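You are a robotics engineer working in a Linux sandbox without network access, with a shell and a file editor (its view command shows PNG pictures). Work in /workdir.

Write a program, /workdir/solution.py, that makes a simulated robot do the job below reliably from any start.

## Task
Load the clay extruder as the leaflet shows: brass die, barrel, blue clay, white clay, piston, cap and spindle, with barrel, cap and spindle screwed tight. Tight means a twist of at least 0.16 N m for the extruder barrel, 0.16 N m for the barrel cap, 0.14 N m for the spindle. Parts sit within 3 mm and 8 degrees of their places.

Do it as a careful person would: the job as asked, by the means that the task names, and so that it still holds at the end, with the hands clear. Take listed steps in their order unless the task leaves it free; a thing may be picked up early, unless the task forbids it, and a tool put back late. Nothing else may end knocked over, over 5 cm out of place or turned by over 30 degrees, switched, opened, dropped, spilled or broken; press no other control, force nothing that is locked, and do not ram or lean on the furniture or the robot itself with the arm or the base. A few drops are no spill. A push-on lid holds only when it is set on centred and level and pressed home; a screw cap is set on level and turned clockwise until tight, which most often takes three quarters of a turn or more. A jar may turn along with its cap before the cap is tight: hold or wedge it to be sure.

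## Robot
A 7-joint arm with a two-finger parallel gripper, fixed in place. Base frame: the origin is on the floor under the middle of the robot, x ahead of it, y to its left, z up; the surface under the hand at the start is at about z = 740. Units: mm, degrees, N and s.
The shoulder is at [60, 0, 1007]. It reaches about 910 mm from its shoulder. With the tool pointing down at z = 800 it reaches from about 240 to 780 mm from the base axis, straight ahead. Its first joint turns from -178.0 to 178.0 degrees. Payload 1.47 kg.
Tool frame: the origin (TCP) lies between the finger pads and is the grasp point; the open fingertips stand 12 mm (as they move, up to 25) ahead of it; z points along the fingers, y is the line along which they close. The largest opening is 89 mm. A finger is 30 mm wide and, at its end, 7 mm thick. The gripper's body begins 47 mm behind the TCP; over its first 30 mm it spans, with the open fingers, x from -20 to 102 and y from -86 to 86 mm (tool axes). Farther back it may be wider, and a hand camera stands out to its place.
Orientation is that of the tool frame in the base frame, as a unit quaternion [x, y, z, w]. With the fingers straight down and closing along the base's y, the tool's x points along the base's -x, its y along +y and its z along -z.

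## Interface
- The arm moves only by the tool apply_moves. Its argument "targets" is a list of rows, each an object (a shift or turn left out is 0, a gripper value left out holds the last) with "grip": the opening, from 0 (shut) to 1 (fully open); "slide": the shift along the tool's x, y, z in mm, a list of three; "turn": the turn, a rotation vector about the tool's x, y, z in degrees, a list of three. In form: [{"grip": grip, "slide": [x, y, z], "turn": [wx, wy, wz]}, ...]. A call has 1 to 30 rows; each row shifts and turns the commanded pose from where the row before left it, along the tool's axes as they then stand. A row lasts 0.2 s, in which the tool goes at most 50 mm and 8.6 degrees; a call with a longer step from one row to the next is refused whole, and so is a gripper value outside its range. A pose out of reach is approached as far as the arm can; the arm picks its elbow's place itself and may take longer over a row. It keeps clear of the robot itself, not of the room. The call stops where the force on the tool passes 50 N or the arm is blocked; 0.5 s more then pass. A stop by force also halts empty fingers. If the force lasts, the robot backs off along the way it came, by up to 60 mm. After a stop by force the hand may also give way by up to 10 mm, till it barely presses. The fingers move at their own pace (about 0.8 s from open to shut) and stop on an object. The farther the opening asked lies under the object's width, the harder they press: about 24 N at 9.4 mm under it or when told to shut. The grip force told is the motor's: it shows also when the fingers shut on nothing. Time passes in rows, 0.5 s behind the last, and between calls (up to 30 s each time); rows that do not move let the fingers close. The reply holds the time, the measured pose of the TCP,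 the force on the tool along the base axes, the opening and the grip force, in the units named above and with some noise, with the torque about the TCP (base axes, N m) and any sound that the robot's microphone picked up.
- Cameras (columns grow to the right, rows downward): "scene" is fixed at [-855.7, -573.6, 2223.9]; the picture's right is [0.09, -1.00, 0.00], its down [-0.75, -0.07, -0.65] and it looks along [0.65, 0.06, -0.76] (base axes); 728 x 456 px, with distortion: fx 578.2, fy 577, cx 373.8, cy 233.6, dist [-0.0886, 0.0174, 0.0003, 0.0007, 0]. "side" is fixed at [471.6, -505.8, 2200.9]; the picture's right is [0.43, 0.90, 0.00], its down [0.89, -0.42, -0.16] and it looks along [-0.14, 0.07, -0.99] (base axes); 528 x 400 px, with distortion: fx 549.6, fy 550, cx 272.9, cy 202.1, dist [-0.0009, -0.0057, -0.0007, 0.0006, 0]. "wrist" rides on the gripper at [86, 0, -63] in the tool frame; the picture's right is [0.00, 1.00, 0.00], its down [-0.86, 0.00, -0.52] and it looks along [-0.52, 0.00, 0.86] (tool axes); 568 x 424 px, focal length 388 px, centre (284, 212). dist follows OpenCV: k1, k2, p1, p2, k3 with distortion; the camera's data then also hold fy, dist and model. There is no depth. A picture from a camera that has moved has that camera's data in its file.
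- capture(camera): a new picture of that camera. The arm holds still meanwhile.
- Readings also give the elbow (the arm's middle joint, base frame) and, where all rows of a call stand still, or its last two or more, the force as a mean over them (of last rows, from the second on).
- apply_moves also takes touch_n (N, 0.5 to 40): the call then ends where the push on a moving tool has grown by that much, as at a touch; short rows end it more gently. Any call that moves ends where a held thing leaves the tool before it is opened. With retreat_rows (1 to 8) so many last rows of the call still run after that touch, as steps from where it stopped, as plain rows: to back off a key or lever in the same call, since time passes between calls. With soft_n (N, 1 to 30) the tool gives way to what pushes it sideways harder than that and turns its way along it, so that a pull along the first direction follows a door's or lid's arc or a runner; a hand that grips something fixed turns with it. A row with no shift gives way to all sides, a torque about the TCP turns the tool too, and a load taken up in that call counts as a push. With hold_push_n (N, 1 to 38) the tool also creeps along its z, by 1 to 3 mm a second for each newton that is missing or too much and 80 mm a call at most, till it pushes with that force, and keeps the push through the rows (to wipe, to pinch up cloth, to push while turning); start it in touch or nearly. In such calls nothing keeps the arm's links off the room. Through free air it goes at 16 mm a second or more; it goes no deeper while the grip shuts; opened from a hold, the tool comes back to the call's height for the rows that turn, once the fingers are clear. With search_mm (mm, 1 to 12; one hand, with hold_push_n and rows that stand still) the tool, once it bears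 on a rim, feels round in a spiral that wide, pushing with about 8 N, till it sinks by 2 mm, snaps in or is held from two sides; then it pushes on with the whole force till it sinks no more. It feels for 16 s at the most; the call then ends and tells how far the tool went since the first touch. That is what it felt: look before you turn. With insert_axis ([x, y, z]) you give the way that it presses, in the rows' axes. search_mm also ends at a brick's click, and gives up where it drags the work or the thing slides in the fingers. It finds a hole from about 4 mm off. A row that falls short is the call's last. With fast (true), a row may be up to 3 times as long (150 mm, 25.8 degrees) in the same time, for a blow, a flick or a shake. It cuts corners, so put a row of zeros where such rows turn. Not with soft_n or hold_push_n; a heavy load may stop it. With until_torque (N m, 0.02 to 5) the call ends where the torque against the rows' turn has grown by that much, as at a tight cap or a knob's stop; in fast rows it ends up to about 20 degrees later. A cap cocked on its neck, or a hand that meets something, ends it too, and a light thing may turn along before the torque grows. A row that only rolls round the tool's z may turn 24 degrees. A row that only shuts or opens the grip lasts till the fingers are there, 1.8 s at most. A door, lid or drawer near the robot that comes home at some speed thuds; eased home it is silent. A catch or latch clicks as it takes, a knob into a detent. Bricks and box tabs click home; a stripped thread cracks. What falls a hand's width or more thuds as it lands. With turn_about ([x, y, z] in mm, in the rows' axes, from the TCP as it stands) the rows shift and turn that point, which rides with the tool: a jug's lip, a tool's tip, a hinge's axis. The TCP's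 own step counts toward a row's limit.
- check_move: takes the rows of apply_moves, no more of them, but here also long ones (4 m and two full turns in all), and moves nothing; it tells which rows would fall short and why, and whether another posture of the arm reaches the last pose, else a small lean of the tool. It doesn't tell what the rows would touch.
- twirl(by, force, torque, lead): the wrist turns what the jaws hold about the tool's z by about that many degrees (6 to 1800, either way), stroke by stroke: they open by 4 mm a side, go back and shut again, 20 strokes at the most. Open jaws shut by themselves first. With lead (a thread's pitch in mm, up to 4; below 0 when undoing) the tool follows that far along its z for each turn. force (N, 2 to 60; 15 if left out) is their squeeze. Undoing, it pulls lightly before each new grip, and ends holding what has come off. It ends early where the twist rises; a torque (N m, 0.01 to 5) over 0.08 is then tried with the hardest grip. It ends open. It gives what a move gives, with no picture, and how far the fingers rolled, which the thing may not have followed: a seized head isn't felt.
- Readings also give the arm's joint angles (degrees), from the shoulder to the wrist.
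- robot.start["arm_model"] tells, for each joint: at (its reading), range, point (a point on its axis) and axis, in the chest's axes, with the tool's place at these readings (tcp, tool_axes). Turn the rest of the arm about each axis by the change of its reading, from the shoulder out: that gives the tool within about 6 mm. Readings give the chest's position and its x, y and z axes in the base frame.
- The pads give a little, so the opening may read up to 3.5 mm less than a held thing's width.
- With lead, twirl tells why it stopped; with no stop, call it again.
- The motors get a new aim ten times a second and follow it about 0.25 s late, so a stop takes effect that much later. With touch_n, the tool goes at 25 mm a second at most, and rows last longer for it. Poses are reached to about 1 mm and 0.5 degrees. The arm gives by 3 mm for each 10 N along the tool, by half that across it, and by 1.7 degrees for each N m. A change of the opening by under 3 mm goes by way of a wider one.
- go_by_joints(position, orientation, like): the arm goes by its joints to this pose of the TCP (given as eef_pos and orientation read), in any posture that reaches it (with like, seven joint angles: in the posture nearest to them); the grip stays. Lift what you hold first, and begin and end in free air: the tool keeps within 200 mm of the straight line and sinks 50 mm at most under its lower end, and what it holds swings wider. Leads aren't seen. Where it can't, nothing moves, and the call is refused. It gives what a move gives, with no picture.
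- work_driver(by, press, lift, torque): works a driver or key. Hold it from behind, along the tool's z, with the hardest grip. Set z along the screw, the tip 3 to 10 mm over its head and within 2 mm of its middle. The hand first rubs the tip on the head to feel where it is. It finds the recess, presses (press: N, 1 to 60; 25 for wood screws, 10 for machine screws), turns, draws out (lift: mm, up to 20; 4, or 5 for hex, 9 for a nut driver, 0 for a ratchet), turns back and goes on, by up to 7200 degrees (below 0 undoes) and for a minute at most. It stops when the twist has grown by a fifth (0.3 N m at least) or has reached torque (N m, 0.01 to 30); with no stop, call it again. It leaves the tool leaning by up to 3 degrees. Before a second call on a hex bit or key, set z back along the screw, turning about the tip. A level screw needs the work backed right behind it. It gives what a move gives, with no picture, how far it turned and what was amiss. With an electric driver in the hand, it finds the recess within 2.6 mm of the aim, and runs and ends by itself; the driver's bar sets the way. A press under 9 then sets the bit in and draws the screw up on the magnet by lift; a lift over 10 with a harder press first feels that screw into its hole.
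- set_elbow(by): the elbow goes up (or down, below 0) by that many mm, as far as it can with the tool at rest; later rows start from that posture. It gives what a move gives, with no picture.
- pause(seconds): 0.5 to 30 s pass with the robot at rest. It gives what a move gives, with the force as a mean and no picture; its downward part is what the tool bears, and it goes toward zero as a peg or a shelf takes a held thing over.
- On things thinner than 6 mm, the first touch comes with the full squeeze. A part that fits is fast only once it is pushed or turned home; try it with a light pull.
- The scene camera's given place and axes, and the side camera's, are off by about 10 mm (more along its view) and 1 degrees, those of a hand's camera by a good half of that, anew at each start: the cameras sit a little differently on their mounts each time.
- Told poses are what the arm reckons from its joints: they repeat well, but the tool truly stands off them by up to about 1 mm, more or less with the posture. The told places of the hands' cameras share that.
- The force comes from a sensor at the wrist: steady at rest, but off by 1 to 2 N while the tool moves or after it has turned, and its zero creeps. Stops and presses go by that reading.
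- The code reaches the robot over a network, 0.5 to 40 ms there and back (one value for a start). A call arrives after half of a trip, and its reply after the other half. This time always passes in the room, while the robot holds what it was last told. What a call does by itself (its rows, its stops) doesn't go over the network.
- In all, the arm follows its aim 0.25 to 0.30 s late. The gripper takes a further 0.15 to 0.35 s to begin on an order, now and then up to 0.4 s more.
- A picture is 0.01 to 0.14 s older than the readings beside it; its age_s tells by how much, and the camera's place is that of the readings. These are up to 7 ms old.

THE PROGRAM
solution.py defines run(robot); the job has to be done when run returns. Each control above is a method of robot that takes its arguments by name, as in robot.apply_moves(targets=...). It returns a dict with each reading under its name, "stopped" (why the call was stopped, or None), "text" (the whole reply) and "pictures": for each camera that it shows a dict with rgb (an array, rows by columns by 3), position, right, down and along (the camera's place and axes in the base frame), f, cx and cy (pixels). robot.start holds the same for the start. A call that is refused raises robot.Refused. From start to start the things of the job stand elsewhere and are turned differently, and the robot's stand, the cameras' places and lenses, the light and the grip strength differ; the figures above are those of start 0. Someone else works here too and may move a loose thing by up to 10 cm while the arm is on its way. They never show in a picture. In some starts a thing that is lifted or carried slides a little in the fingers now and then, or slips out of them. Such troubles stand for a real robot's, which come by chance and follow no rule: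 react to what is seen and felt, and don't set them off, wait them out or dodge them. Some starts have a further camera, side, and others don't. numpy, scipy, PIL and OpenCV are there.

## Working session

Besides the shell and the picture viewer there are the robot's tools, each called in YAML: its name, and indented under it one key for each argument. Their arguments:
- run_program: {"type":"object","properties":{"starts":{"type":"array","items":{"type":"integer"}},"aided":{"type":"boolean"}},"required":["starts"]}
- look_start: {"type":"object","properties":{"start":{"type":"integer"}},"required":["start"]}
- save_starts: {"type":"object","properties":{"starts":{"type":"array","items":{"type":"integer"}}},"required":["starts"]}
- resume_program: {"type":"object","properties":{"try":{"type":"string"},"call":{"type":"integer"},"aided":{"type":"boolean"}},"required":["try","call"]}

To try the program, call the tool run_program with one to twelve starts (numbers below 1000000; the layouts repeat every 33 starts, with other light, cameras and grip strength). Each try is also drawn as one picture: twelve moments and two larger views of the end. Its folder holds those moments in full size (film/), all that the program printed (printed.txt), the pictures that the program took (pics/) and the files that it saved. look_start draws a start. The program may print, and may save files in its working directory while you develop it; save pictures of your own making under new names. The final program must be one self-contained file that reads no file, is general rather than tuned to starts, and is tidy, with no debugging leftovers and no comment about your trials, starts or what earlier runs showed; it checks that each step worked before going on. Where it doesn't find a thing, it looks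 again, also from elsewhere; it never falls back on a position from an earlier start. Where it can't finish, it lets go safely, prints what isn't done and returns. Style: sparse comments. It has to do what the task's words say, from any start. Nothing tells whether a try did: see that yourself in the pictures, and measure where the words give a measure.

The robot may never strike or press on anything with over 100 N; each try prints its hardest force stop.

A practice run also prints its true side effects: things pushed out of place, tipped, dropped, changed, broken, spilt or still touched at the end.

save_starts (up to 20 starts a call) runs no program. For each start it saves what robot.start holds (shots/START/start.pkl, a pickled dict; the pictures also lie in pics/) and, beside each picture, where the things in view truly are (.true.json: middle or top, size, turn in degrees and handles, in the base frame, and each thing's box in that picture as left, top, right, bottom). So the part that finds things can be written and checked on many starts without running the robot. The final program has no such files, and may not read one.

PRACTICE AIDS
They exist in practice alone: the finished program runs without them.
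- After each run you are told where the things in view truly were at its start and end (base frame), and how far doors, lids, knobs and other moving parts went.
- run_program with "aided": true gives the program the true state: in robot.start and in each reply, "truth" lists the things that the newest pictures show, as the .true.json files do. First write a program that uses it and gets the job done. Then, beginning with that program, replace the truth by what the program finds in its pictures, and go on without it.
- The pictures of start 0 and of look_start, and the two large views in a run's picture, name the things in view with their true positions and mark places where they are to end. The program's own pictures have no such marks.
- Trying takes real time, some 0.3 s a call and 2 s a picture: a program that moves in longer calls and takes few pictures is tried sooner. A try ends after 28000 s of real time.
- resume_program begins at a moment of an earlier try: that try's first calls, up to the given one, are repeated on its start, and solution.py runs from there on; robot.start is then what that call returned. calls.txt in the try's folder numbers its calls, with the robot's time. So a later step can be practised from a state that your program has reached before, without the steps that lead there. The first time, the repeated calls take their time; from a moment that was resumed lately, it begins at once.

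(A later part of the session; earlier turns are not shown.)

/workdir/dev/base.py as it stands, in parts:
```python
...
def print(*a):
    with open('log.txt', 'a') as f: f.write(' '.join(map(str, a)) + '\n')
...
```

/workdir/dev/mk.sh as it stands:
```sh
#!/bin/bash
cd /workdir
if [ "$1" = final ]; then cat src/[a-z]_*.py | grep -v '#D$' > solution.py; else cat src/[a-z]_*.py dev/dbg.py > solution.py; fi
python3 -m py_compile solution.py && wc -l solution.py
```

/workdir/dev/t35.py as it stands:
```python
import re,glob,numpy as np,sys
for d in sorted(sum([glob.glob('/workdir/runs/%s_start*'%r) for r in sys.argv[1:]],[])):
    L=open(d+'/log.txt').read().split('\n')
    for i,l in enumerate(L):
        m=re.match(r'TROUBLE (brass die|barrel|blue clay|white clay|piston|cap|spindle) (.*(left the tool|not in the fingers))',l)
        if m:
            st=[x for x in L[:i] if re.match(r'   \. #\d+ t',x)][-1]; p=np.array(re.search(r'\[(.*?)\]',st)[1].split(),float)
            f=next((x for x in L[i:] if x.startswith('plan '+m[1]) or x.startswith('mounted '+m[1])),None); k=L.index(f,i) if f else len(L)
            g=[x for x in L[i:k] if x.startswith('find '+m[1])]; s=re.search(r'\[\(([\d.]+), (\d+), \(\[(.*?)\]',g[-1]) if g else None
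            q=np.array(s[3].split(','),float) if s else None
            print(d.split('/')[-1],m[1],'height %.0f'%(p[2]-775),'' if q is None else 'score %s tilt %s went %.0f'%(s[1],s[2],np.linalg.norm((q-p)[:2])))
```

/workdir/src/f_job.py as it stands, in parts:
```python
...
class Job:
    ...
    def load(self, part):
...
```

```bash
cd /workdir; cp solution.py final_036.py; tail -130 runs/036_start6011/calls.txt | cut -c1-200
```

```text
140 281.5 s apply_moves
141 283.4 s apply_moves
142 283.4 s capture
143 284.7 s apply_moves
144 286.6 s apply_moves
145 288.9 s apply_moves
146 289.8 s set_elbow
147 289.8 s capture
148 291.7 s apply_moves
149 293.2 s apply_moves
150 296.1 s apply_moves
151 297.2 s apply_moves
152 298.6 s apply_moves
153 300.7 s apply_moves
154 302.7 s apply_moves
155 302.7 s capture
156 305.2 s apply_moves
157 306.1 s set_elbow
158 307.6 s apply_moves
159 308.5 s set_elbow
160 308.5 s capture
161 312.2 s apply_moves
162 313.8 s apply_moves
163 314.9 s apply_moves
164 316.5 s apply_moves
165 318.5 s apply_moves
166 319.4 s set_elbow
167 321.3 s apply_moves
168 323.3 s apply_moves
169 323.3 s capture
170 324.9 s apply_moves
171 326.3 s apply_moves
172 326.3 s capture
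173 328.1 s apply_moves
174 328.9 s set_elbow
175 330.3 s apply_moves
176 331.2 s set_elbow
177 331.2 s capture
178 335.1 s apply_moves
179 336.7 s apply_moves
180 338.2 s apply_moves
181 338.2 s capture
182 339.7 s apply_moves
183 341.2 s apply_moves
184 341.2 s capture
185 342.7 s apply_moves
186 343.6 s set_elbow
187 345.0 s apply_moves
188 345.9 s set_elbow
189 345.9 s capture
190 350.1 s apply_moves
191 350.1 s capture
192 354.7 s apply_moves
193 356.0 s apply_moves
194 356.1 s capture
195 357.3 s apply_moves
196 358.9 s apply_moves
197 361.0 s apply_moves
198 361.1 s capture
199 362.9 s apply_moves
200 365.8 s apply_moves
201 367.0 s apply_moves
202 368.3 s apply_moves
203 370.3 s apply_moves
204 370.4 s capture
205 372.9 s apply_moves
206 375.1 s apply_moves
207 375.1 s capture
208 378.8 s apply_moves
209 380.7 s apply_moves
210 380.7 s capture
211 382.7 s apply_moves
212 384.0 s apply_moves
213 386.4 s apply_moves
214 388.7 s apply_moves
215 390.7 s apply_moves
216 390.7 s capture
217 392.9 s apply_moves
218 394.9 s apply_moves
219 394.9 s capture
220 397.1 s apply_moves
221 399.1 s apply_moves
222 399.1 s capture
223 403.9 s apply_moves
224 405.8 s apply_moves
225 407.8 s apply_moves
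226 409.6 s apply_moves
227 411.3 s apply_moves
228 411.3 s capture
229 413.6 s apply_moves
230 415.5 s apply_moves
231 415.5 s capture
232 417.6 s apply_moves
233 419.3 s apply_moves
234 421.1 s apply_moves
235 421.1 s capture
236 424.9 s apply_moves
237 426.9 s apply_moves
238 428.9 s apply_moves
239 428.9 s capture
240 432.7 s apply_moves
241 434.6 s apply_moves
242 434.6 s capture
243 435.9 s apply_moves
244 437.5 s apply_moves
245 438.9 s apply_moves
246 438.9 s capture
247 440.8 s apply_moves
248 443.1 s apply_moves
249 443.9 s apply_moves
250 444.9 s apply_moves
251 446.5 s apply_moves
252 451.6 s apply_moves
253 517.3 s twirl
254 540.0 s twirl
255 541.3 s apply_moves
256 542.7 s apply_moves
257 542.7 s capture
258 545.8 s apply_moves
259 548.3 s apply_moves
260 548.4 s capture
261 552.3 s apply_moves
262 554.0 s apply_moves
263 554.0 s capture
264 557.6 s apply_moves
265 558.8 s apply_moves
266 560.7 s apply_moves
267 562.1 s apply_moves
268 564.0 s apply_moves
269 565.8 s apply_moves
```

View /workdir/runs/036_start6011/film.png

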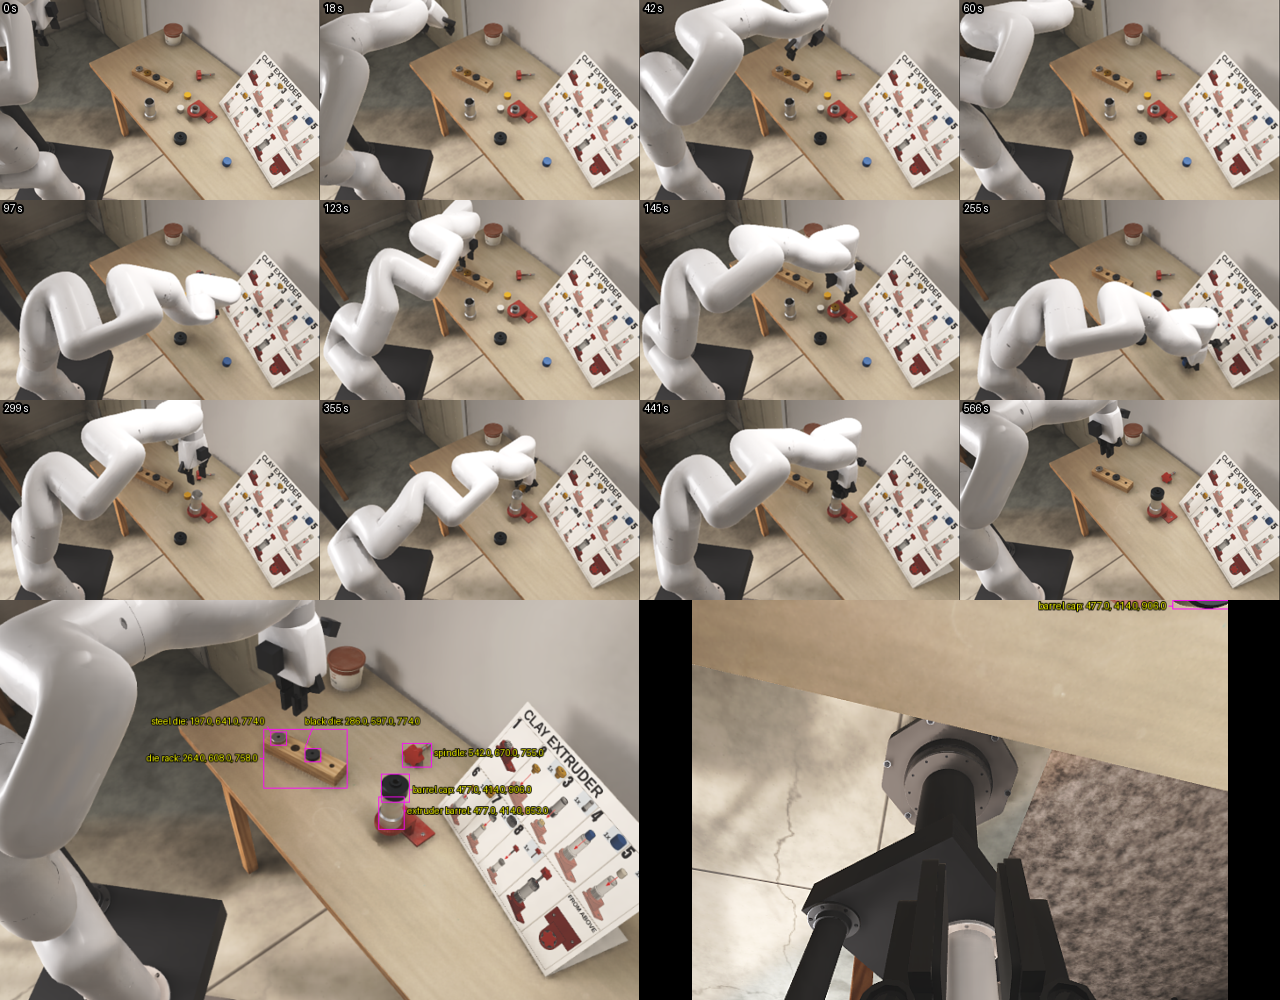

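```bash
cd /workdir; dev/mk.sh
```

```text
1575 solution.py
```

run_program:
  starts: [6011]

```text
start 6011: the program ran to its end; ended at 653 s after 247 calls; force stops 0; side effects: none; picture: runs/037_start6011/film.png
truly, at the start (base frame, mm): brass die middle [242.0, 619.0, 774.0], turned -26.0 degrees; blue clay slug middle [614.0, 218.0, 753.0], turned 4.0 degrees; white clay slug middle [417.0, 445.0, 753.0], turned -148.0 degrees; piston middle [441.0, 527.0, 751.0], turned -34.0 degrees; extruder barrel middle [292.0, 400.0, 792.0], turned -167.0 degrees; barrel cap middle [430.0, 300.0, 755.0], turned -130.0 degrees; spindle middle [519.0, 661.0, 763.0], turned -78.0 degrees
truly, at the end (base frame, mm): brass die middle [477.0, 415.0, 812.0], turned -135.0 degrees; blue clay slug middle [478.0, 414.0, 837.0], turned 43.0 degrees; white clay slug middle [477.0, 414.0, 864.0], turned 9.0 degrees; piston middle [478.0, 414.0, 889.0], turned -104.0 degrees; extruder barrel middle [477.0, 414.0, 853.0], turned -180.0 degrees; barrel cap middle [477.0, 414.0, 906.0], turned -92.0 degrees; spindle middle [477.0, 414.0, 945.0], turned -147.0 degrees; black die middle [286.0, 597.0, 774.0], turned -26.0 degrees
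```

```bash
cd /workdir; grep -n -A45 'mounted cap' runs/037_start6011/log.txt | cut -c1-230; ls runs/036_start6011/pics | tail -8; diff <(cut -d' ' -f1- runs/036_start6011/calls.txt | head -130) <(head -130 runs/037_start6011/calls.txt) | head -10
```

```text
261:mounted cap [-0.1  0.1  1. ] edges 0.41 like 0.86
262-   . #210 t478 [454.5 574.9 947.4] [21.4 31.4 -0. ] F [ 0.1 -0.5 -0.1] gap 66.9 j [ 55  30   5  89 -34  40  60]   
263-   . #211 t480 [430.1 643.8 819.9] [11.3 45.1 -0.1] F [ 0.3 -0.7  0.1] gap 66.9 j [ 73  52  -8  76 -54  39  97]   
264-plan spindle 10.2 [11. 45.  0.] theta -45 67
265-   . #212 picture 50
266-confirm spindle 0.38 [-0.2  1.4  0. ]
267-   . #213 t484 [478.4 653.7 770.5] [11.6 45.1 -0.1] F [-0.2 -0.2  0. ] gap 66.9 j [ 68  64  -8  63 -52  37  94]   
268-   . #214 t486 [478.5 653.7 770.4] [11.6 45.1 -0.1] F [-0.3 -0.1  0.1] gap 50.7 j [ 68  64  -8  63 -52  36  94]   
269-   . #215 picture 51
270-see_offset spindle 0.27 [ 0.4 -1.1  0.4] turn 0.9 roll -0.5/-0.0 [-0.2  0.   0.1]
271-   . #216 t490 [478.7 653.7 800.1] [11.8 45.1 -0.1] F [ 0.  -0.3 -0.5] gap 50.7 j [ 68  60  -8  65 -51  38  91]   
272-   . #217 t492 [ 420.8  547.6 1031. ] [ 8.3 40.5  0.1] F [ 0.1 -0.2 -0.8] gap 50.7 j [ 69  19  -4  93 -42  52  79]   
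273-   . #218 t494 [ 447.1  497.6 1036.7] [-15.    9.7  -0.1] F [-0.1  0.6 -1. ] gap 50.7 j [56 30 -1 66 -9 81 72]   
274-   . #219 t496 [ 465.7  452.6 1041.9] [-35.  -17.5  -0.1] F [-0.3  0.6 -0.8] gap 50.7 j [40 32  1 62 16 90 76]   
275-   . #220 t497 [ 480.8  407.7 1046.6] [-55.2 -43.9  -0. ] F [-0.5  0.9 -1. ] gap 50.7 j [26 22  2 84 43 83 74]   
276-   . #221 picture 52
277-see_swing 0.26 [0.6 0.4 0.9] turn 0.1
278-   . #222 t501 [ 474.4  403.3 1016.4] [-55.2 -43.9  -0. ] F [ 0.2 -0.3 -0.3] gap 50.7 j [26 21  2 90 44 79 71]   
279-   . #223 t502 [ 473.7  402.7 1008.3] [-55.1 -43.9  -0.1] F [0.2 0.1 0.1] gap 50.7 j [26 21  2 91 44 78 70] STOP stopped in row 7: the force on the tool changed by as much as was asked; the commanded pose now lies on the ro  
280-   . #224 picture 53
281-see_swing 0.26 [0.1 0.5 1.2] turn 0.1
282-felt spindle -0.8 True
283-   . #225 t505 [ 473.8  402.7 1013.5] [-55.3 -43.8   0.1] F [ 0.5  0.2 -0.8] gap 50.7 j [26 21  2 90 44 79 71]   
284-   . #226 t506 [ 481.9  407.2 1012. ] [-55.3 -44.3   0.2] F [ 0.   0.1 -0.5] gap 50.7 j [26 23  2 88 44 79 71]   
285-   . #227 t508 [ 481.8  407.  1008.1] [-55.3 -44.3   0.2] F [-0.1  0.2  0.5] gap 50.7 j [26 23  2 88 44 79 70] STOP stopped in row 5: the force on the tool changed by as much as was asked; the commanded pose now lies on the ro
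286-   . #228 picture 54
287-see_swing 0.28 [0.6 0.5 1.7] turn 0.2
288-peck [0. 0. 0.] [0.6 0.1 0. ] depth 0.1 
289-   . #229 t511 [ 481.7  407.  1011.4] [-55.1 -44.4   0.2] F [ 0.2 -0.2 -0.7] gap 50.7 j [26 23  2 88 44 79 71]   
290-   . #230 t511 [ 480.5  408.  1011.8] [-55.8 -43.8  -0.1] F [ 0.   0.2 -0.6] gap 50.7 j [26 22  2 89 44 78 72]   
291-   . #231 t513 [ 481.1  408.8 1004.2] [-55.3 -44.   -0.1] F [-0.4 -0.5  0.5] gap 50.7 j [26 23  2 89 44 78 71] STOP stopped in row 7: the force on the tool changed by as much as was asked; the commanded pose now lies on the ro
292-   . #232 picture 55
293-see_swing 0.29 [0.5 0.5 2.1] turn 0.2
294-peck [-0.7  1.   0. ] [-0.2  1.3  0. ] depth 4.1 
295-   . #233 t516 [ 481.1  408.8 1004.2] [-55.3 -44.   -0.1] F [-0.1 -0.3  0. ] gap 66.3 j [26 23  2 89 44 78 71]   
296-   . #234 t518 [ 504.1  374.2 1047.2] [-55.3 -44.   -0.1] F [-0.3 -0.2  0.1] gap 66.3 j [23 24  1 82 42 87 72]   
297-   . #235 t521 [ 478.3  371.7 1087. ] [-23.9 -30.   -0.1] F [-0.2  0.   0. ] gap 68.8 j [ 28  36   5  50  23 111  61]   
298-   . #236 t523 [ 466.9  383.6 1087.4] [ 13.2 -14.   -0.1] F [-0.4 -0.5  0. ] gap 68.8 j [ 37  35   6  47   3 110  30]   
299-   . #237 t526 [ 477.2  414.5 1061. ] [44.9  0.   0.1] F [ 0.  -0.3 -0.1] gap 68.8 j [37 24 10 70 -4 86  2]   
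300-   . #238 t530 [ 477.5  415.  1000.1] [44.9  0.   0.1] F [-0.1  0.1  0.1] gap 68.8 j [37 23 10 82 -4 76  2]   
301-   . #239 t530 [ 477.5  415.  1000.1] [44.9  0.   0.1] F [0.  0.  0.2] gap 68.8 j [37 23 10 82 -4 76  2]   
302-   . #240 t531 [477.5 414.8 999. ] [44.9  0.   0.1] F [ 0.  -0.2  0.2] gap 68.8 j [37 23 10 82 -4 76  2]   
303-   . #241 t599 [477.6 413.5 988.5] [-115.7   -0.6   -0.6] F [ 0.8 -0.2 -0.6] gap 71.2 j [ 48  22  -5  84   3  73 159]   
304-twirl 1060.0 7 down 10.5 None
305-   . #242 t647 [477.5 413.9 985. ] [92.4  0.4  0.4] F [ 0.7  0.4 -0.4] gap 71.2 j [ 25  25  25  84 -10  74 -42] STOP the twist at the wrist rose to the torque asked for  
306-twirl 387.0 5 down 14.0 the twist at the wrist rose to the torque asked for
279_wrist.json
279_wrist.png
292_wrist.json
292_wrist.png
296_wrist.json
296_wrist.png
299_wrist.json
299_wrist.png
4c4
< 4 4.7 s capture
---
> 4 4.8 s capture
7,8c7,8
< 7 8.8 s apply_moves
< 8 11.0 s apply_moves
---
> 7 8.9 s apply_moves
> 8 10.9 s apply_moves
```

```bash
cd /workdir; ls runs/036_start6011/pics/*.png | tail -4; python3 - <<'E'
import json,glob,numpy as np,cv2
fs=sorted(glob.glob('/workdir/runs/036_start6011/pics/*_wrist.png'))[-4:]
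ims=[]
for f in fs:
    j=json.load(open(f[:-4]+'.json')); print(f[-14:],{k:(np.round(v,3).tolist() if isinstance(v,list) else v) for k,v in j.items()})
    ims.append(cv2.imread(f))
cv2.imwrite('/workdir/pics/v.png',np.vstack([np.hstack(ims[:2]),np.hstack(ims[2:])]))
E
grep -c capture runs/036_start6011/calls.txt; ls runs/036_start6011/film
```

```text
runs/036_start6011/pics/279_wrist.png
runs/036_start6011/pics/292_wrist.png
runs/036_start6011/pics/296_wrist.png
runs/036_start6011/pics/299_wrist.png
/279_wrist.png {'position': [537.5, 475.6, 1034.3], 'right': [0.703, -0.711, -0.001], 'down': [-0.609, -0.602, 0.517], 'along': [-0.368, -0.363, -0.856], 'f': 387.9, 'cx': 284.0, 'cy': 212.0, 'age_s': 0.043}
/292_wrist.png {'position': [541.2, 478.6, 1062.2], 'right': [0.704, -0.71, 0.002], 'down': [-0.608, -0.602, 0.517], 'along': [-0.366, -0.365, -0.856], 'f': 387.9, 'cx': 284.0, 'cy': 212.0, 'age_s': 0.056}
/296_wrist.png {'position': [445.1, 646.8, 926.3], 'right': [0.22, -0.976, -0.004], 'down': [-0.948, -0.213, -0.238], 'along': [0.231, 0.056, -0.971], 'f': 387.9, 'cx': 284.0, 'cy': 212.0, 'age_s': 0.054}
/299_wrist.png {'position': [493.4, 656.9, 875.7], 'right': [0.21, -0.978, -0.002], 'down': [-0.95, -0.204, -0.237], 'along': [0.232, 0.052, -0.971], 'f': 387.9, 'cx': 284.0, 'cy': 212.0, 'age_s': 0.053}
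66
00_0s.png
01_18s.png
02_42s.png
03_60s.png
04_97s.png
05_123s.png
06_145s.png
07_255s.png
08_299s.png
09_355s.png
10_441s.png
11_566s.png
```

View /workdir/pics/v.png

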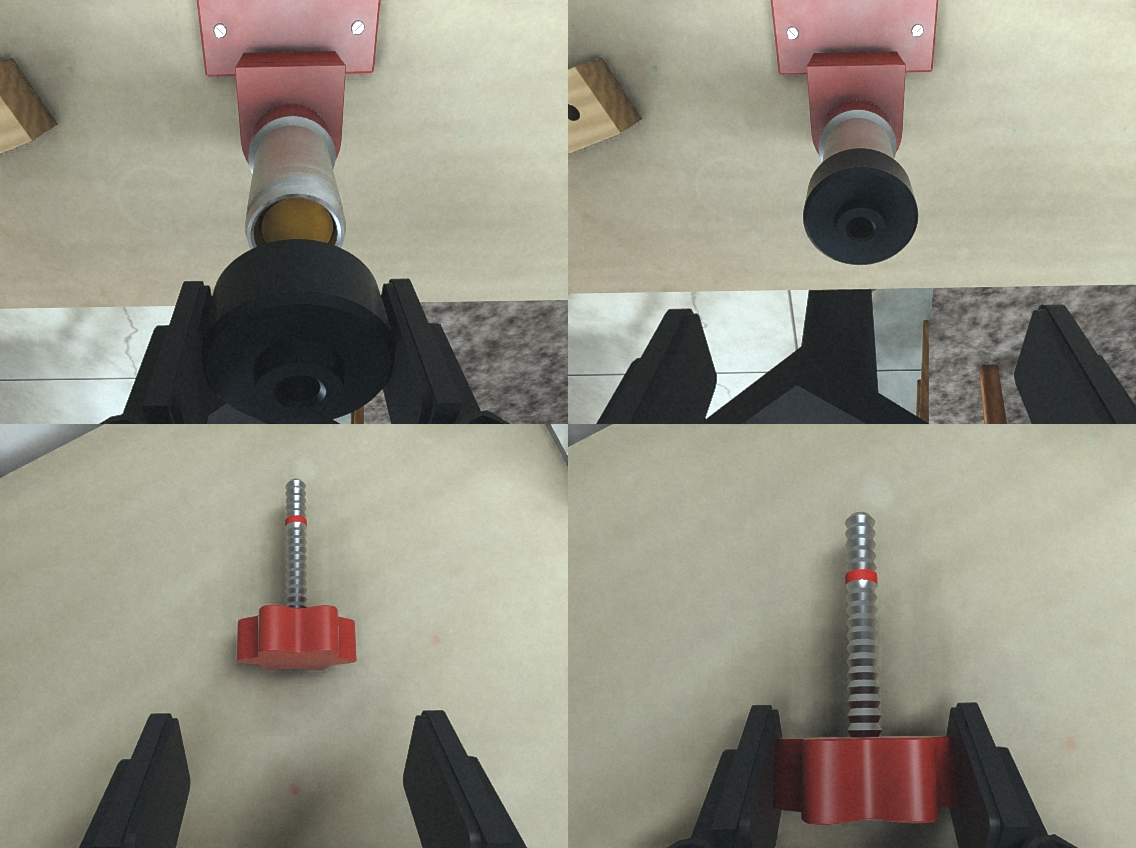

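```bash
cd /workdir; cat > solution.py <<'E'
def run(robot):
    print(robot.start['text'][:900])
    r = robot.apply_moves(targets=[{'grip': 16 / 88.8}]); print('--', r['text'][:600])
    r = robot.apply_moves(targets=[{'slide': [0, 0, -15]}] * 4); print('--', r['text'][:800])
E
```

```text
(no output)
```

resume_program:
  try: "036_start6011"
  call: 265

```text
start 6011: the program ran to its end; ended at 562 s after 2 calls; force stops 0; side effects: none; picture: runs/038_start6011/film.png
truly, at the start (base frame, mm): brass die middle [242.0, 619.0, 774.0], turned -26.0 degrees; blue clay slug middle [614.0, 218.0, 753.0], turned 4.0 degrees; white clay slug middle [417.0, 445.0, 753.0], turned -148.0 degrees; piston middle [441.0, 527.0, 751.0], turned -34.0 degrees; extruder barrel middle [292.0, 400.0, 792.0], turned -167.0 degrees; barrel cap middle [430.0, 300.0, 755.0], turned -130.0 degrees; spindle middle [519.0, 661.0, 763.0], turned -78.0 degrees
truly, at the end (base frame, mm): brass die middle [476.0, 414.0, 812.0], turned -135.0 degrees; blue clay slug middle [478.0, 414.0, 837.0], turned 28.0 degrees; white clay slug middle [478.0, 415.0, 864.0], turned -176.0 degrees; piston middle [478.0, 413.0, 889.0], turned -50.0 degrees; extruder barrel middle [477.0, 414.0, 853.0], turned -180.0 degrees; barrel cap middle [477.0, 414.0, 906.0], turned -86.0 degrees; spindle middle [542.0, 670.0, 755.0], turned -56.0 degrees; black die middle [286.0, 597.0, 774.0], turned -26.0 degrees; die rack middle [264.0, 608.0, 758.0], turned -26.0 degrees; steel die middle [197.0, 641.0, 774.0], turned -26.0 degrees; slip tub middle [329.0, 930.0, 783.0], turned -45.0 degrees; leaflet middle [767.0, 368.0, 873.0], turned -62.0 degrees
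clock: 558.8
eef_pos: [464.6, 634.2, 869.5]
orientation: [0.915, 0.096, 0.389, -0.054]
ft_force: [0.2, 0.7, 4.7]
moment: [-0.12, 0.29, -0.04]
finger_gap: 0.0
grip_force: 22.6
joint angles: [69.2, 46.9, -7.9, 77.6, -53.7, 36.6, 92.6]
elbow: [155.0, 231.0, 1168.7]
joints allow a turn about the tool's z of: [140.0, -270.0]
chest position: [-0.2, -0.5, 1007.0]
chest axes: [[1.0, 0.0, 0.0002], [0.0, 1.0, 0.0003], [-0.0002, -0.0003, 1.0]]
stopped in row 3: the held thing left the tool; the commanded pose is now the measured one
-- clock: 560.7
eef_pos: [465.1, 634.8, 870.1]
orientation: [0.915, 0.095, 0.389, -0.056]
ft_force: [-0.1, 0.0, 0.0]
mean force: [-0.18, 0.04, 0.03]
moment: [0.0, -0.01, 0.0]
finger_gap: 16.0
grip_force: 0.1
joint angles: [69.3, 46.9, -8.0, 77.7, -53.8, 36.4, 92.9]
elbow: [155.0, 231.0, 1168.7]
joints allow a turn about the tool's z of: [140.0, -270.0]
chest position: [0.0, -0.1, 1007.0]
chest axes: [[1.0, 0.0, 0.0], [0.0, 1.0, 0.0], [0.0, 0.0, 1.0]]
-- clock: 562.1
eef_pos: [420.9, 620.6, 899.4]
orientation: [0.918, 0.098, 0.381, -0.048]
ft_force: [-0.1, 0.2, -0.2]
moment: [-0.01, -0.03, -0.02]
finger_gap: 16.0
grip_force: 0.0
joint angles: [72.5, 38.4, -7.1, 86.1, -53.7, 39.9, 93.7]
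elbow: [132.9, 211.1, 1204.1]
joints allow a turn about the tool's z of: [140.0, -270.0]
chest position: [0.0, -0.1, 1007.0]
chest axes: [[1.0, 0.0, 0.0], [0.0, 1.0, 0.0], [0.0, 0.0, 1.0]]
```

```bash
cd /workdir; cat > solution.py <<'E'
import numpy as np
from scipy.spatial.transform import Rotation as Rot
def run(robot):
    def show(n, r): print(n, r['clock'], r['eef_pos'], r['joint angles'], r['stopped'], 'reach' in r['text'])
    r = robot.apply_moves(targets=[{'grip': 16 / 88.8}]); show('grip', r)
    R = Rot.from_quat(r['orientation']).as_matrix(); print('aim', np.round(r['eef_pos'] - 60 * R[:, 2], 1))
    show('back', robot.apply_moves(targets=[{'slide': [0, 0, -15]}] * 4))
    for _ in range(3): show('still', robot.apply_moves(targets=[{}]))
    show('fwd', robot.apply_moves(targets=[{'slide': [0, 0, 15]}] * 4))
    for _ in range(2): show('still', robot.apply_moves(targets=[{}]))
    show('back', robot.apply_moves(targets=[{'slide': [0, 0, -15]}] * 4))
    for _ in range(2): show('pause', robot.pause(seconds=0.5))
E
```

```text
(no output)
```

resume_program:
  try: "036_start6011"
  call: 265

```text
start 6011: the program ran to its end; ended at 571 s after 11 calls; force stops 0; side effects: none; picture: runs/039_start6011/film.png
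truly, at the start (base frame, mm): brass die middle [242.0, 619.0, 774.0], turned -26.0 degrees; blue clay slug middle [614.0, 218.0, 753.0], turned 4.0 degrees; white clay slug middle [417.0, 445.0, 753.0], turned -148.0 degrees; piston middle [441.0, 527.0, 751.0], turned -34.0 degrees; extruder barrel middle [292.0, 400.0, 792.0], turned -167.0 degrees; barrel cap middle [430.0, 300.0, 755.0], turned -130.0 degrees; spindle middle [519.0, 661.0, 763.0], turned -78.0 degrees
truly, at the end (base frame, mm): extruder barrel middle [477.0, 414.0, 853.0], turned -180.0 degrees; barrel cap middle [477.0, 414.0, 906.0], turned -86.0 degrees; spindle middle [542.0, 670.0, 755.0], turned -56.0 degrees; black die middle [286.0, 597.0, 774.0], turned -26.0 degrees; die rack middle [264.0, 608.0, 758.0], turned -26.0 degrees; steel die middle [197.0, 641.0, 774.0], turned -26.0 degrees; slip tub middle [329.0, 930.0, 783.0], turned -45.0 degrees; leaflet middle [767.0, 368.0, 873.0], turned -62.0 degrees
grip 560.7 [465.1, 634.8, 870.1] [69.3, 46.9, -8.0, 77.7, -53.8, 36.4, 92.9] None False
aim [423.1 624.2 911.6]
back 562.1 [420.9, 620.6, 899.4] [72.5, 38.4, -7.1, 86.1, -53.7, 39.9, 93.7] None False
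still 562.9 [421.0, 621.0, 899.4] [72.4, 38.5, -7.0, 86.0, -53.6, 40.0, 93.6] None False
still 563.6 [421.0, 621.0, 899.4] [72.4, 38.5, -7.0, 86.0, -53.6, 39.9, 93.6] None False
still 564.4 [421.1, 621.0, 899.5] [72.4, 38.5, -7.0, 86.0, -53.6, 39.9, 93.6] None False
fwd 565.9 [463.0, 630.8, 857.5] [69.1, 47.4, -7.7, 78.2, -53.3, 36.5, 92.3] None False
still 566.6 [462.7, 630.8, 857.5] [69.1, 47.4, -7.7, 78.2, -53.3, 36.5, 92.4] None False
still 567.4 [462.7, 630.9, 857.6] [69.1, 47.4, -7.7, 78.2, -53.3, 36.5, 92.4] None False
back 568.8 [420.9, 621.3, 899.6] [72.5, 38.5, -7.1, 85.9, -53.5, 40.0, 93.5] None False
pause 569.8 [421.2, 621.7, 899.7] [72.5, 38.6, -7.1, 85.8, -53.5, 40.0, 93.5] None False
pause 570.8 [421.2, 621.6, 899.8] [72.5, 38.6, -7.1, 85.8, -53.5, 40.0, 93.5] None False
```

```bash
cd /workdir; grep -n "must(" src/*.py; python3 dev/t35.py 020 030 031 2>&1 | tail -20; grep -h -A3 'held thing left' runs/03[01]_start*/log.txt runs/02[0-4789]_start*/log.txt | cut -c1-170
```

```text
src/f_job.py:134:    def must(self, stopped):
src/f_job.py:141:        self.must(stopped != SHORT and stopped)
src/f_job.py:153:            self.must(stopped != SHORT and stopped)
src/f_job.py:173:                self.must(stopped)
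src/f_job.py:222:        self.must(self.arm.shift(level(self.arm.p, max(self.arm.p[2], TABLE + 360)), opening=OPEN))
src/f_job.py:433:        self.must(arm.shift(arm.p + 30 * UP, step=10))
src/f_job.py:447:        self.must(arm.shift(arm.p - 60 * arm.R[:, 2], step=15))
src/f_job.py:570:        self.must(arm.shift(arm.p + 5 * UP, R))
src/f_job.py:615:            self.must(arm.shift(arm.p + (depth + 3.5) * UP, step=4))
src/f_job.py:627:            self.must(self.arm.shift(self.arm.p + 30 * UP, step=8))
src/f_job.py:659:        self.must(arm.shift(arm.p + 60 * UP, step=15))
src/f_job.py:672:        self.must(arm.shift(arm.p + 60 * UP, step=15))
020_start14 blue clay height 204 
020_start32 spindle height 2 
030_start103 blue clay height 178 score 0.08 tilt 90 went 498
030_start106 white clay height 0 score 0.35 tilt 0 went 99
031_start117 barrel height 187 
031_start117 barrel height 159 score 0.27 tilt 93 went 5
031_start117 blue clay height -1 score 0.49 tilt 0 went 87
   . #111 t266 [553.9 153.  952.9] [17.7  0.2 -0.1] F [ 0.4 -0.2  0.1] gap 0.0 j [ 10  10   8 108  -2  62   1] STOP stopped in row 6: the held thing left the tool; the co
TROUBLE blue clay stopped in row 6: the held thing left the tool; the commanded pose is now the measured one
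   . #112 t267 [553.7 153.7 953. ] [17.8  0.3 -0.1] F [0.  0.1 0. ] gap 15.8 j [ 10  10   8 108  -2  62   1]   
   . #113 t269 [ 553.2  154.6 1012.3] [17.8  0.3 -0.1] F [0.1 0.2 0. ] gap 15.8 j [ 10   8   8 100  -1  72   0]   
   . #114 t271 [ 552.4  145.8 1023.6] [-23.2   6.4   0.1] F [ 0.1  0.  -0.2] gap 88.8 j [ 12   3   7 106  -5  67  43]   
--
   . #88 t136 [501.6 254.4 961.9] [29.9  0.5 -0. ] F [-0.4  0.4  0.9] gap 0.0 j [ 52   8 -23 109   4  63  -3] STOP stopped in row 6: the held thing left the tool; the com
TROUBLE barrel stopped in row 6: the held thing left the tool; the commanded pose is now the measured one
   . #89 t137 [502.5 253.9 961.2] [29.7  0.3 -0.1] F [-0.1  0.3 -0.1] gap 15.9 j [ 52   8 -23 109   4  63  -2]   
   . #90 t139 [ 503.7  253.7 1021.1] [29.7  0.1 -0. ] F [-0.2 -0.1 -0.2] gap 15.9 j [ 51   7 -22 100   3  73  -2]   
   . #91 t141 [482.2 275.7 990.9] [33.2 -0.1  0. ] F [-0.2  0.  -0.1] gap 88.7 j [ 53   6 -20 106   2  68  -2]   
--
   . #129 t241 [631.4  78.  933.7] [-57.8 -18.    0.3] F [0.1 0.4 0.1] gap 0.0 j [ 16  31 -20  82  25  80  49] STOP stopped in row 7: the held thing left the tool; the co
TROUBLE barrel stopped in row 7: the held thing left the tool; the commanded pose is now the measured one
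   . #130 t242 [632.1  76.  933.7] [-57.9 -18.    0.3] F [0. 0. 0.] gap 15.9 j [ 16  31 -20  82  26  81  49]   
   . #131 t244 [641.3  59.2 989.6] [-58.4 -18.1   0.3] F [ 0.  -0.2  0. ] gap 15.9 j [ 13  32 -20  71  25  90  51]   
   . #132 t245 [ 618.    84.5 1016.6] [-79.8   0.3   0.2] F [0.3 0.  0.8] gap 88.7 j [ 30  19 -26  87   8  76  83]   
--
   . #94 t238 [450.4 255.8 979.1] [-9.8  0.1 -0.1] F [ 0.1  1.1 -0.2] gap 0.0 j [ 22  -1  11 116   0  65  43] STOP stopped in row 7: the held thing left the tool; the com
TROUBLE blue clay stopped in row 7: the held thing left the tool; the commanded pose is now the measured one
   . #95 t240 [451.3 255.4 979.6] [-9.9  0.1 -0.2] F [-0.1 -0.1  0.4] gap 16.1 j [ 22  -1  11 116   0  65  43]   
   . #96 t241 [ 451.8  254.9 1039.7] [-9.9  0.1 -0.2] F [-0.2  0.2  0.1] gap 16.1 j [ 22  -2  11 108   0  75  43]   
   . #97 t243 [ 415.1  273.5 1051. ] [-27.1  30.8   0.1] F [-0.2  0.5 -1.7] gap 88.8 j [ 23 -14  26 123 -26  64  86]   
--
   . #144 t272 [365.2 234.4 863.4] [-44.1  30.3   1.2] F [-0.4  2.8  2.5] gap 0.0 j [  4  -6  48 143 -35  48 121] STOP stopped in row 3: the held thing left the tool; the
TROUBLE spindle stopped in row 3: the held thing left the tool; the commanded pose is now the measured one
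   . #145 t276 [ 157.   468.9 1108.4] [78.6 30.5  0.3] F [ 0.1 -0.2 -0.2] gap 88.3 j [ 64 -23  12 128   9  44  -6]   
   . #146 picture 49
   . #147 t277 [ 305.9  411.1 1110.9] [59.  30.8  0.6] F [-0.3  0.   0. ] gap 88.3 j [ 53 -22   5 127   4  44  -3]   
--
   . #227 t547 [623.5   9.8 871.7] [-29.4  45.9   0.6] F [ 0.9 -0.7  4.7] gap 0.0 j [-109  -34  108  135  -35   -5   80] STOP stopped in row 3: the held thing left the to
TROUBLE spindle stopped in row 3: the held thing left the tool; the commanded pose is now the measured one
   . #228 t548 [620.8   9.6 865.4] [-29.2  45.5   0.5] F [ 0.1 -0.1  0.1] gap 16.1 j [-110  -35  109  135  -35   -6   80]   
   . #229 t550 [583.4  29.9 907.7] [-29.3  45.4   0.6] F [ 0.2 -0.1 -0.2] gap 16.1 j [-87 -27  91 141 -40   2  82]   
   . #230 t553 [ 510.4   26.6 1110.1] [ 3.3 -0.2 -0.2] F [ 0.2 -1.8 -0.2] gap 16.1 j [-25  -5  27  98   2  86  -2]   
--
   . #237 t495 [363.6 230.9 802.9] [-44.   29.7   0. ] F [-0.2  0.   0. ] gap 14.0 j [ 68   5 -18 144 -44  42 130] STOP stopped in row 3: the held thing left the tool; th
TROUBLE spindle stopped in row 3: the held thing left the tool; the commanded pose is now the measured one
   . #238 t497 [363.6 230.9 802.8] [-44.   29.7   0. ] F [-0.2  0.   0. ] gap 30.0 j [ 68   5 -18 144 -44  42 130]   
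   . #239 t498 [341.7 251.  854.6] [-44.   29.8   0.2] F [0.  0.3 0. ] gap 30.0 j [ 71  -3 -15 142 -39  53 127]   
   . #240 t500 [386.6 203.8 963.6] [-66.9  23.7  -0.1] F [ 0.  -0.3 -0.2] gap 88.8 j [ 64 -10 -18 129 -26  73 123]   
--
   . #138 t265 [690.5 192.8 951.5] [17.2  0.1 -0. ] F [-0.2  0.8  0.2] gap 0.0 j [17 41  0 61  0 78  0] STOP stopped in row 6: the held thing left the tool; the commanded
TROUBLE blue clay stopped in row 6: the held thing left the tool; the commanded pose is now the measured one
   . #139 t266 [691.  192.  952.1] [17.2  0.1 -0.1] F [0. 0. 0.] gap 16.1 j [17 41  0 61  0 78  0]   
   . #140 t268 [ 691.3  191.5 1012.6] [17.2  0.2 -0.1] F [ 0.1 -0.3 -0.2] gap 16.1 j [17 44  0 47  0 90  0]   
   . #141 t270 [ 701.   184.1 1027.6] [-10.3   9.   -0.2] F [-0.2  0.6 -0.3] gap 88.7 j [21 34 -5 62 -1 76 27]   
```

```bash
cd /workdir; for f in $(grep -l 'TROUBLE spindle stopped in row.*held thing' runs/0[23]*_start*/log.txt); do echo "== $f"; grep -B11 -A1 'TROUBLE spindle stopped in row.*held thing' $f | cut -c1-190; done; grep -c . /dev/null; echo; grep -l 'plan spindle' runs/02[3-9]*/log.txt runs/03[01457]*/log.txt | wc -l
```

```text
== runs/021_start8/log.txt
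   . #137 picture 47
confirm spindle 0.36 [-0.5  0.5  0. ]
  TRUE spindle [393.0, 203.0, 763.0] tilt 90 yaw -134.0 err [-0.1  0.3  0. ] -0.6
   . #138 t265 [364.7 230.4 772.5] [-44.7  30.1   0.1] F [-0.1  0.2  0. ] gap 66.7 j [  6  14  43 142 -60  48 143]   
   . #139 t267 [364.7 230.5 772.6] [-44.7  30.1   0.1] F [-0.2  0.1  0.2] gap 50.8 j [  6  14  43 142 -60  48 143]   
  HOLD spindle [392.0, 202.0, 762.0] tilt 90 mine 90.1 err(tool) [ 0.3 -1.1 -1. ] off axis [ -85.4 -141.6]
   . #141 picture 48
see_offset spindle 0.25 [-0.  -0.2 -0. ] turn -0.0 roll -1.2/0.0 [ 0.5  0.  -0.9]
  HOLD spindle [392.0, 202.0, 762.0] tilt 90 mine 90.1 err(tool) [ 0.3 -1.3 -1.1] off axis [ -85.4 -141.6]
   . #143 t271 [364.5 230.3 802.4] [-44.7  30.1   0.1] F [ 0.  -0.3  0.2] gap 49.1 j [  5   7  45 143 -51  48 136]   
   . #144 t272 [365.2 234.4 863.4] [-44.1  30.3   1.2] F [-0.4  2.8  2.5] gap 0.0 j [  4  -6  48 143 -35  48 121] STOP stopped in row 3: the held thing left the tool; the commanded pose is n
TROUBLE spindle stopped in row 3: the held thing left the tool; the commanded pose is now the measured one
   . #145 t276 [ 157.   468.9 1108.4] [78.6 30.5  0.3] F [ 0.1 -0.2 -0.2] gap 88.3 j [ 64 -23  12 128   9  44  -6]   
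== runs/023_start1/log.txt
   . #220 picture 60
confirm spindle 0.39 [-0.3  0.3  0. ]
  TRUE spindle [657.0, -11.0, 763.0] tilt 90 yaw -119.0 err [-0.  -0.1  0. ] -0.4
   . #221 t540 [620.8   9.7 770.1] [-29.4  45.    0. ] F [ 0.  -0.3 -0.1] gap 66.9 j [-117  -54  118  132  -32  -18   90]   
   . #222 t542 [620.7   9.7 770.3] [-29.4  45.    0. ] F [-0.1  0.1  0. ] gap 50.8 j [-117  -54  118  132  -32  -18   90]   
  HOLD spindle [658.0, -10.0, 763.0] tilt 90 mine 90.0 err(tool) [-0.3  1.2 -0.3] off axis [ 144.2 -317.3]
   . #224 picture 61
see_offset spindle 0.30 [ 0.3 -1.3  0.3] turn -0.1 roll -0.7/0.0 [ 0.9  0.  -0.9]
  HOLD spindle [658.0, -10.0, 763.0] tilt 90 mine 90.1 err(tool) [ 0.1 -0.1  0. ] off axis [ 144.2 -317.3]
   . #226 t546 [620.5   9.6 800.3] [-29.3  44.9   0.1] F [ 0.1 -0.1 -0.5] gap 50.8 j [-115  -48  115  134  -34  -15   87]   
   . #227 t547 [623.5   9.8 871.7] [-29.4  45.9   0.6] F [ 0.9 -0.7  4.7] gap 0.0 j [-109  -34  108  135  -35   -5   80] STOP stopped in row 3: the held thing left the tool; the commanded po
TROUBLE spindle stopped in row 3: the held thing left the tool; the commanded pose is now the measured one
   . #228 t548 [620.8   9.6 865.4] [-29.2  45.5   0.5] F [ 0.1 -0.1  0.1] gap 16.1 j [-110  -35  109  135  -35   -6   80]   
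== runs/027_start8/log.txt
plan spindle 10.2 [-44.  30.   0.] theta -60 67
   . #231 picture 46
confirm spindle 0.34 [-1.2  0.5  0. ]
  TRUE spindle [393.0, 203.0, 763.0] tilt 90 yaw -134.0 err [-0.4  0.3  0. ] 0.0
   . #232 t488 [364.  230.3 772.5] [-44.   29.9  -0. ] F [0.1 0.  0.1] gap 66.7 j [ 68  10 -19 144 -47  38 134]   
   . #233 t490 [363.9 230.6 772.8] [-44.   29.9  -0. ] F [-0.2 -0.2  2.9] gap 50.8 j [ 68  11 -19 144 -47  38 134]   
  HOLD spindle [392.0, 202.0, 763.0] tilt 90 mine 89.9 err(tool) [-0.4 -1.  -0.2] off axis [ -85.3 -141.4]
   . #235 picture 47
see_offset spindle 0.23 [0.6 0.8 0.3] turn -0.1 roll -2.0/-0.0 [ 1.3 -0.  -1.1]
  HOLD spindle [392.0, 202.0, 763.0] tilt 90 mine 90.0 err(tool) [ 0.2 -0.2  0.1] off axis [ -85.3 -141.4]
   . #237 t495 [363.6 230.9 802.9] [-44.   29.7   0. ] F [-0.2  0.   0. ] gap 14.0 j [ 68   5 -18 144 -44  42 130] STOP stopped in row 3: the held thing left the tool; the commanded pose is 
TROUBLE spindle stopped in row 3: the held thing left the tool; the commanded pose is now the measured one
   . #238 t497 [363.6 230.9 802.8] [-44.   29.7   0. ] F [-0.2  0.   0. ] gap 30.0 j [ 68   5 -18 144 -44  42 130]   
0

79
```

```bash
cd /workdir; grep -v '^   \. ' runs/037_start6011/log.txt | grep -E 'TROUBLE|plan|see_slide|confirm|see_swing' | cut -c1-150; echo; for r in 018_start1 020_start1 023_start1 024_start1; do echo $r; grep -E 'TROUBLE|see_slide|see_swing' runs/$r/log.txt | cut -c1-100 | head -14; done; python3 - <<'E'
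import json,glob,numpy as np,cv2
fs=sorted(glob.glob('/workdir/runs/036_start6011/pics/*_wrist.png'))[26:62]
ims=[]
for f in fs:
    im=cv2.resize(cv2.imread(f),(213,159),interpolation=cv2.INTER_AREA); cv2.putText(im,f[-13:-10],(3,14),0,.5,(0,0,255),1); ims.append(im)
cv2.imwrite('/workdir/pics/v.png',np.vstack([np.hstack(ims[i:i+6]) for i in range(0,36,6)]))
E
```

```text
plan brass die 2.1 [154.  -0.   0.] theta 0 52
confirm brass die 0.36 [-0.7  0.   0. ]
see_slide brass die [ 0.  -0.6] 0.40 null 0.40
plan barrel 0.2 [60. -0.  0.] theta 0 57
confirm barrel 0.32 [-0.3  1.8  0. ]
see_slide barrel [26.8 -0.6] 0.32 null 0.21
plan blue clay 0.6 [21. -0.  0.] theta 0 47
confirm blue clay 0.47 [-0.1  0.7  0. ]
see_slide blue clay [ 0.5 -0.6] 0.33 null 0.33
plan white clay 3.9 [161. -16.   0.] theta -16 47
confirm white clay 0.41 [0.1 0.5 0. ]
see_slide white clay [-1.2  0. ] 0.26 null 0.26
plan piston 0.9 [114.  -0.   0.] theta 0 48
confirm piston 0.36 [ 1.2 -0.4  0. ]
see_slide piston [ 1.2 -0.6] 0.41 null 0.41
plan cap 1.9 [ 9. -0.  0.] theta 0 68
confirm cap 0.40 [-0.7  1.1  0. ]
see_slide cap [ 6.5 -0.6] 0.22 null 0.10
plan spindle 10.2 [11. 45.  0.] theta -45 67
confirm spindle 0.38 [-0.2  1.4  0. ]
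see_swing 0.26 [0.6 0.4 0.9] turn 0.1
see_swing 0.26 [0.1 0.5 1.2] turn 0.1
see_swing 0.28 [0.6 0.5 1.7] turn 0.2
see_swing 0.29 [0.5 0.5 2.1] turn 0.2

018_start1
see_slide brass die [3.8 1.6 1.4 0.2] score 0.36 null 0.07
see_slide barrel [-3.3 18.7 -0.   0.3] score 0.17 null 0.14
TROUBLE barrel it does not go in
see_slide barrel [-0.3  3.1  1.3  0.1] score 0.35 null 0.20
see_slide blue clay [-0.1  0.3 -0.3 -0. ] score 0.34 null 0.33
see_slide white clay [-3.6  0.4 -1.9  0.3] score 0.33 null 0.13
see_slide piston [-0.   3.   0.2  0.3] score 0.38 null 0.16
see_slide cap [-0.2  0.2  0.4  0.2] score 0.32 null 0.21
see_slide spindle [ 0.9 -0.6 -0.1  0.4] score 0.27 null 0.21
020_start1
see_slide brass die [1.2 0. ] 0.33 null 0.33
see_slide barrel [-1.  0.] 0.44 null 0.44
see_slide blue clay [2.2 0. ] 0.40 null 0.40
see_slide white clay [0.2 0. ] 0.40 null 0.40
see_slide piston [-0.8  0.6] 0.47 null 0.47
see_slide cap [-0.2  0. ] 0.36 null 0.36
TROUBLE spindle the arm falls short
see_swing spindle [ 0.1  0.3 -0.1  0.3] score 0.26 null 0.22
see_swing spindle [-7.4  9.1 -0.8 -0.6] score 0.29 null 0.17
see_swing spindle [ 1.   6.6 -1.4 -0.8] score 0.25 null 0.18
see_swing spindle [-7.3  8.8 -0.   0.6] score 0.23 null 0.17
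TROUBLE spindle it has slid in the fingers
see_swing spindle [14.8  4.7  0.4  0.8] score 0.24 null 0.16
see_swing spindle [14.6  3.9 -0.3  1.1] score 0.26 null 0.17
023_start1
see_slide brass die [1.8 0.6] 0.43 null 0.43
see_slide barrel [-0.2  0.6] 0.44 null 0.44
see_slide blue clay [0.  0.6] 0.38 null 0.38
TROUBLE white clay it is not in the fingers
see_slide white clay [0.2 0.6] 0.39 null 0.39
see_slide piston [-0.8  0.6] 0.47 null 0.47
see_slide cap [0.5 0.6] 0.34 null 0.34
TROUBLE spindle stopped in row 3: the held thing left the tool; the commanded pose is now the measur
TROUBLE spindle it found no way there; nothing moved
TROUBLE spindle it found no way there; nothing moved
TROUBLE spindle it found no way there; nothing moved
TROUBLE spindle it found no way there; nothing moved
TROUBLE spindle it found no way there; nothing moved
TROUBLE spindle it found no way there; nothing moved
024_start1
see_slide brass die [1.5 0.6] 0.39 null 0.39
see_slide barrel [-1.5  0.6] 0.43 null 0.43
see_slide blue clay [0.2 0. ] 0.39 null 0.39
see_slide white clay [-1.2  0.6] 0.34 null 0.34
see_slide piston [0.  0.6] 0.46 null 0.46
see_slide cap [0.5 0.6] 0.34 null 0.34
see_swing 0.30 [-0.6 -0.2 -0.2] turn 0.4
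see_swing 0.29 [-0.5 -0.  -0.3] turn 0.3
see_swing 0.29 [-0.3 -0.1 -0.4] turn 0.1
see_swing 0.28 [-0.5 -0.2 -0.5] turn 0.1
see_swing 0.28 [-0.3 -0.1 -0.7] turn 0.4
```

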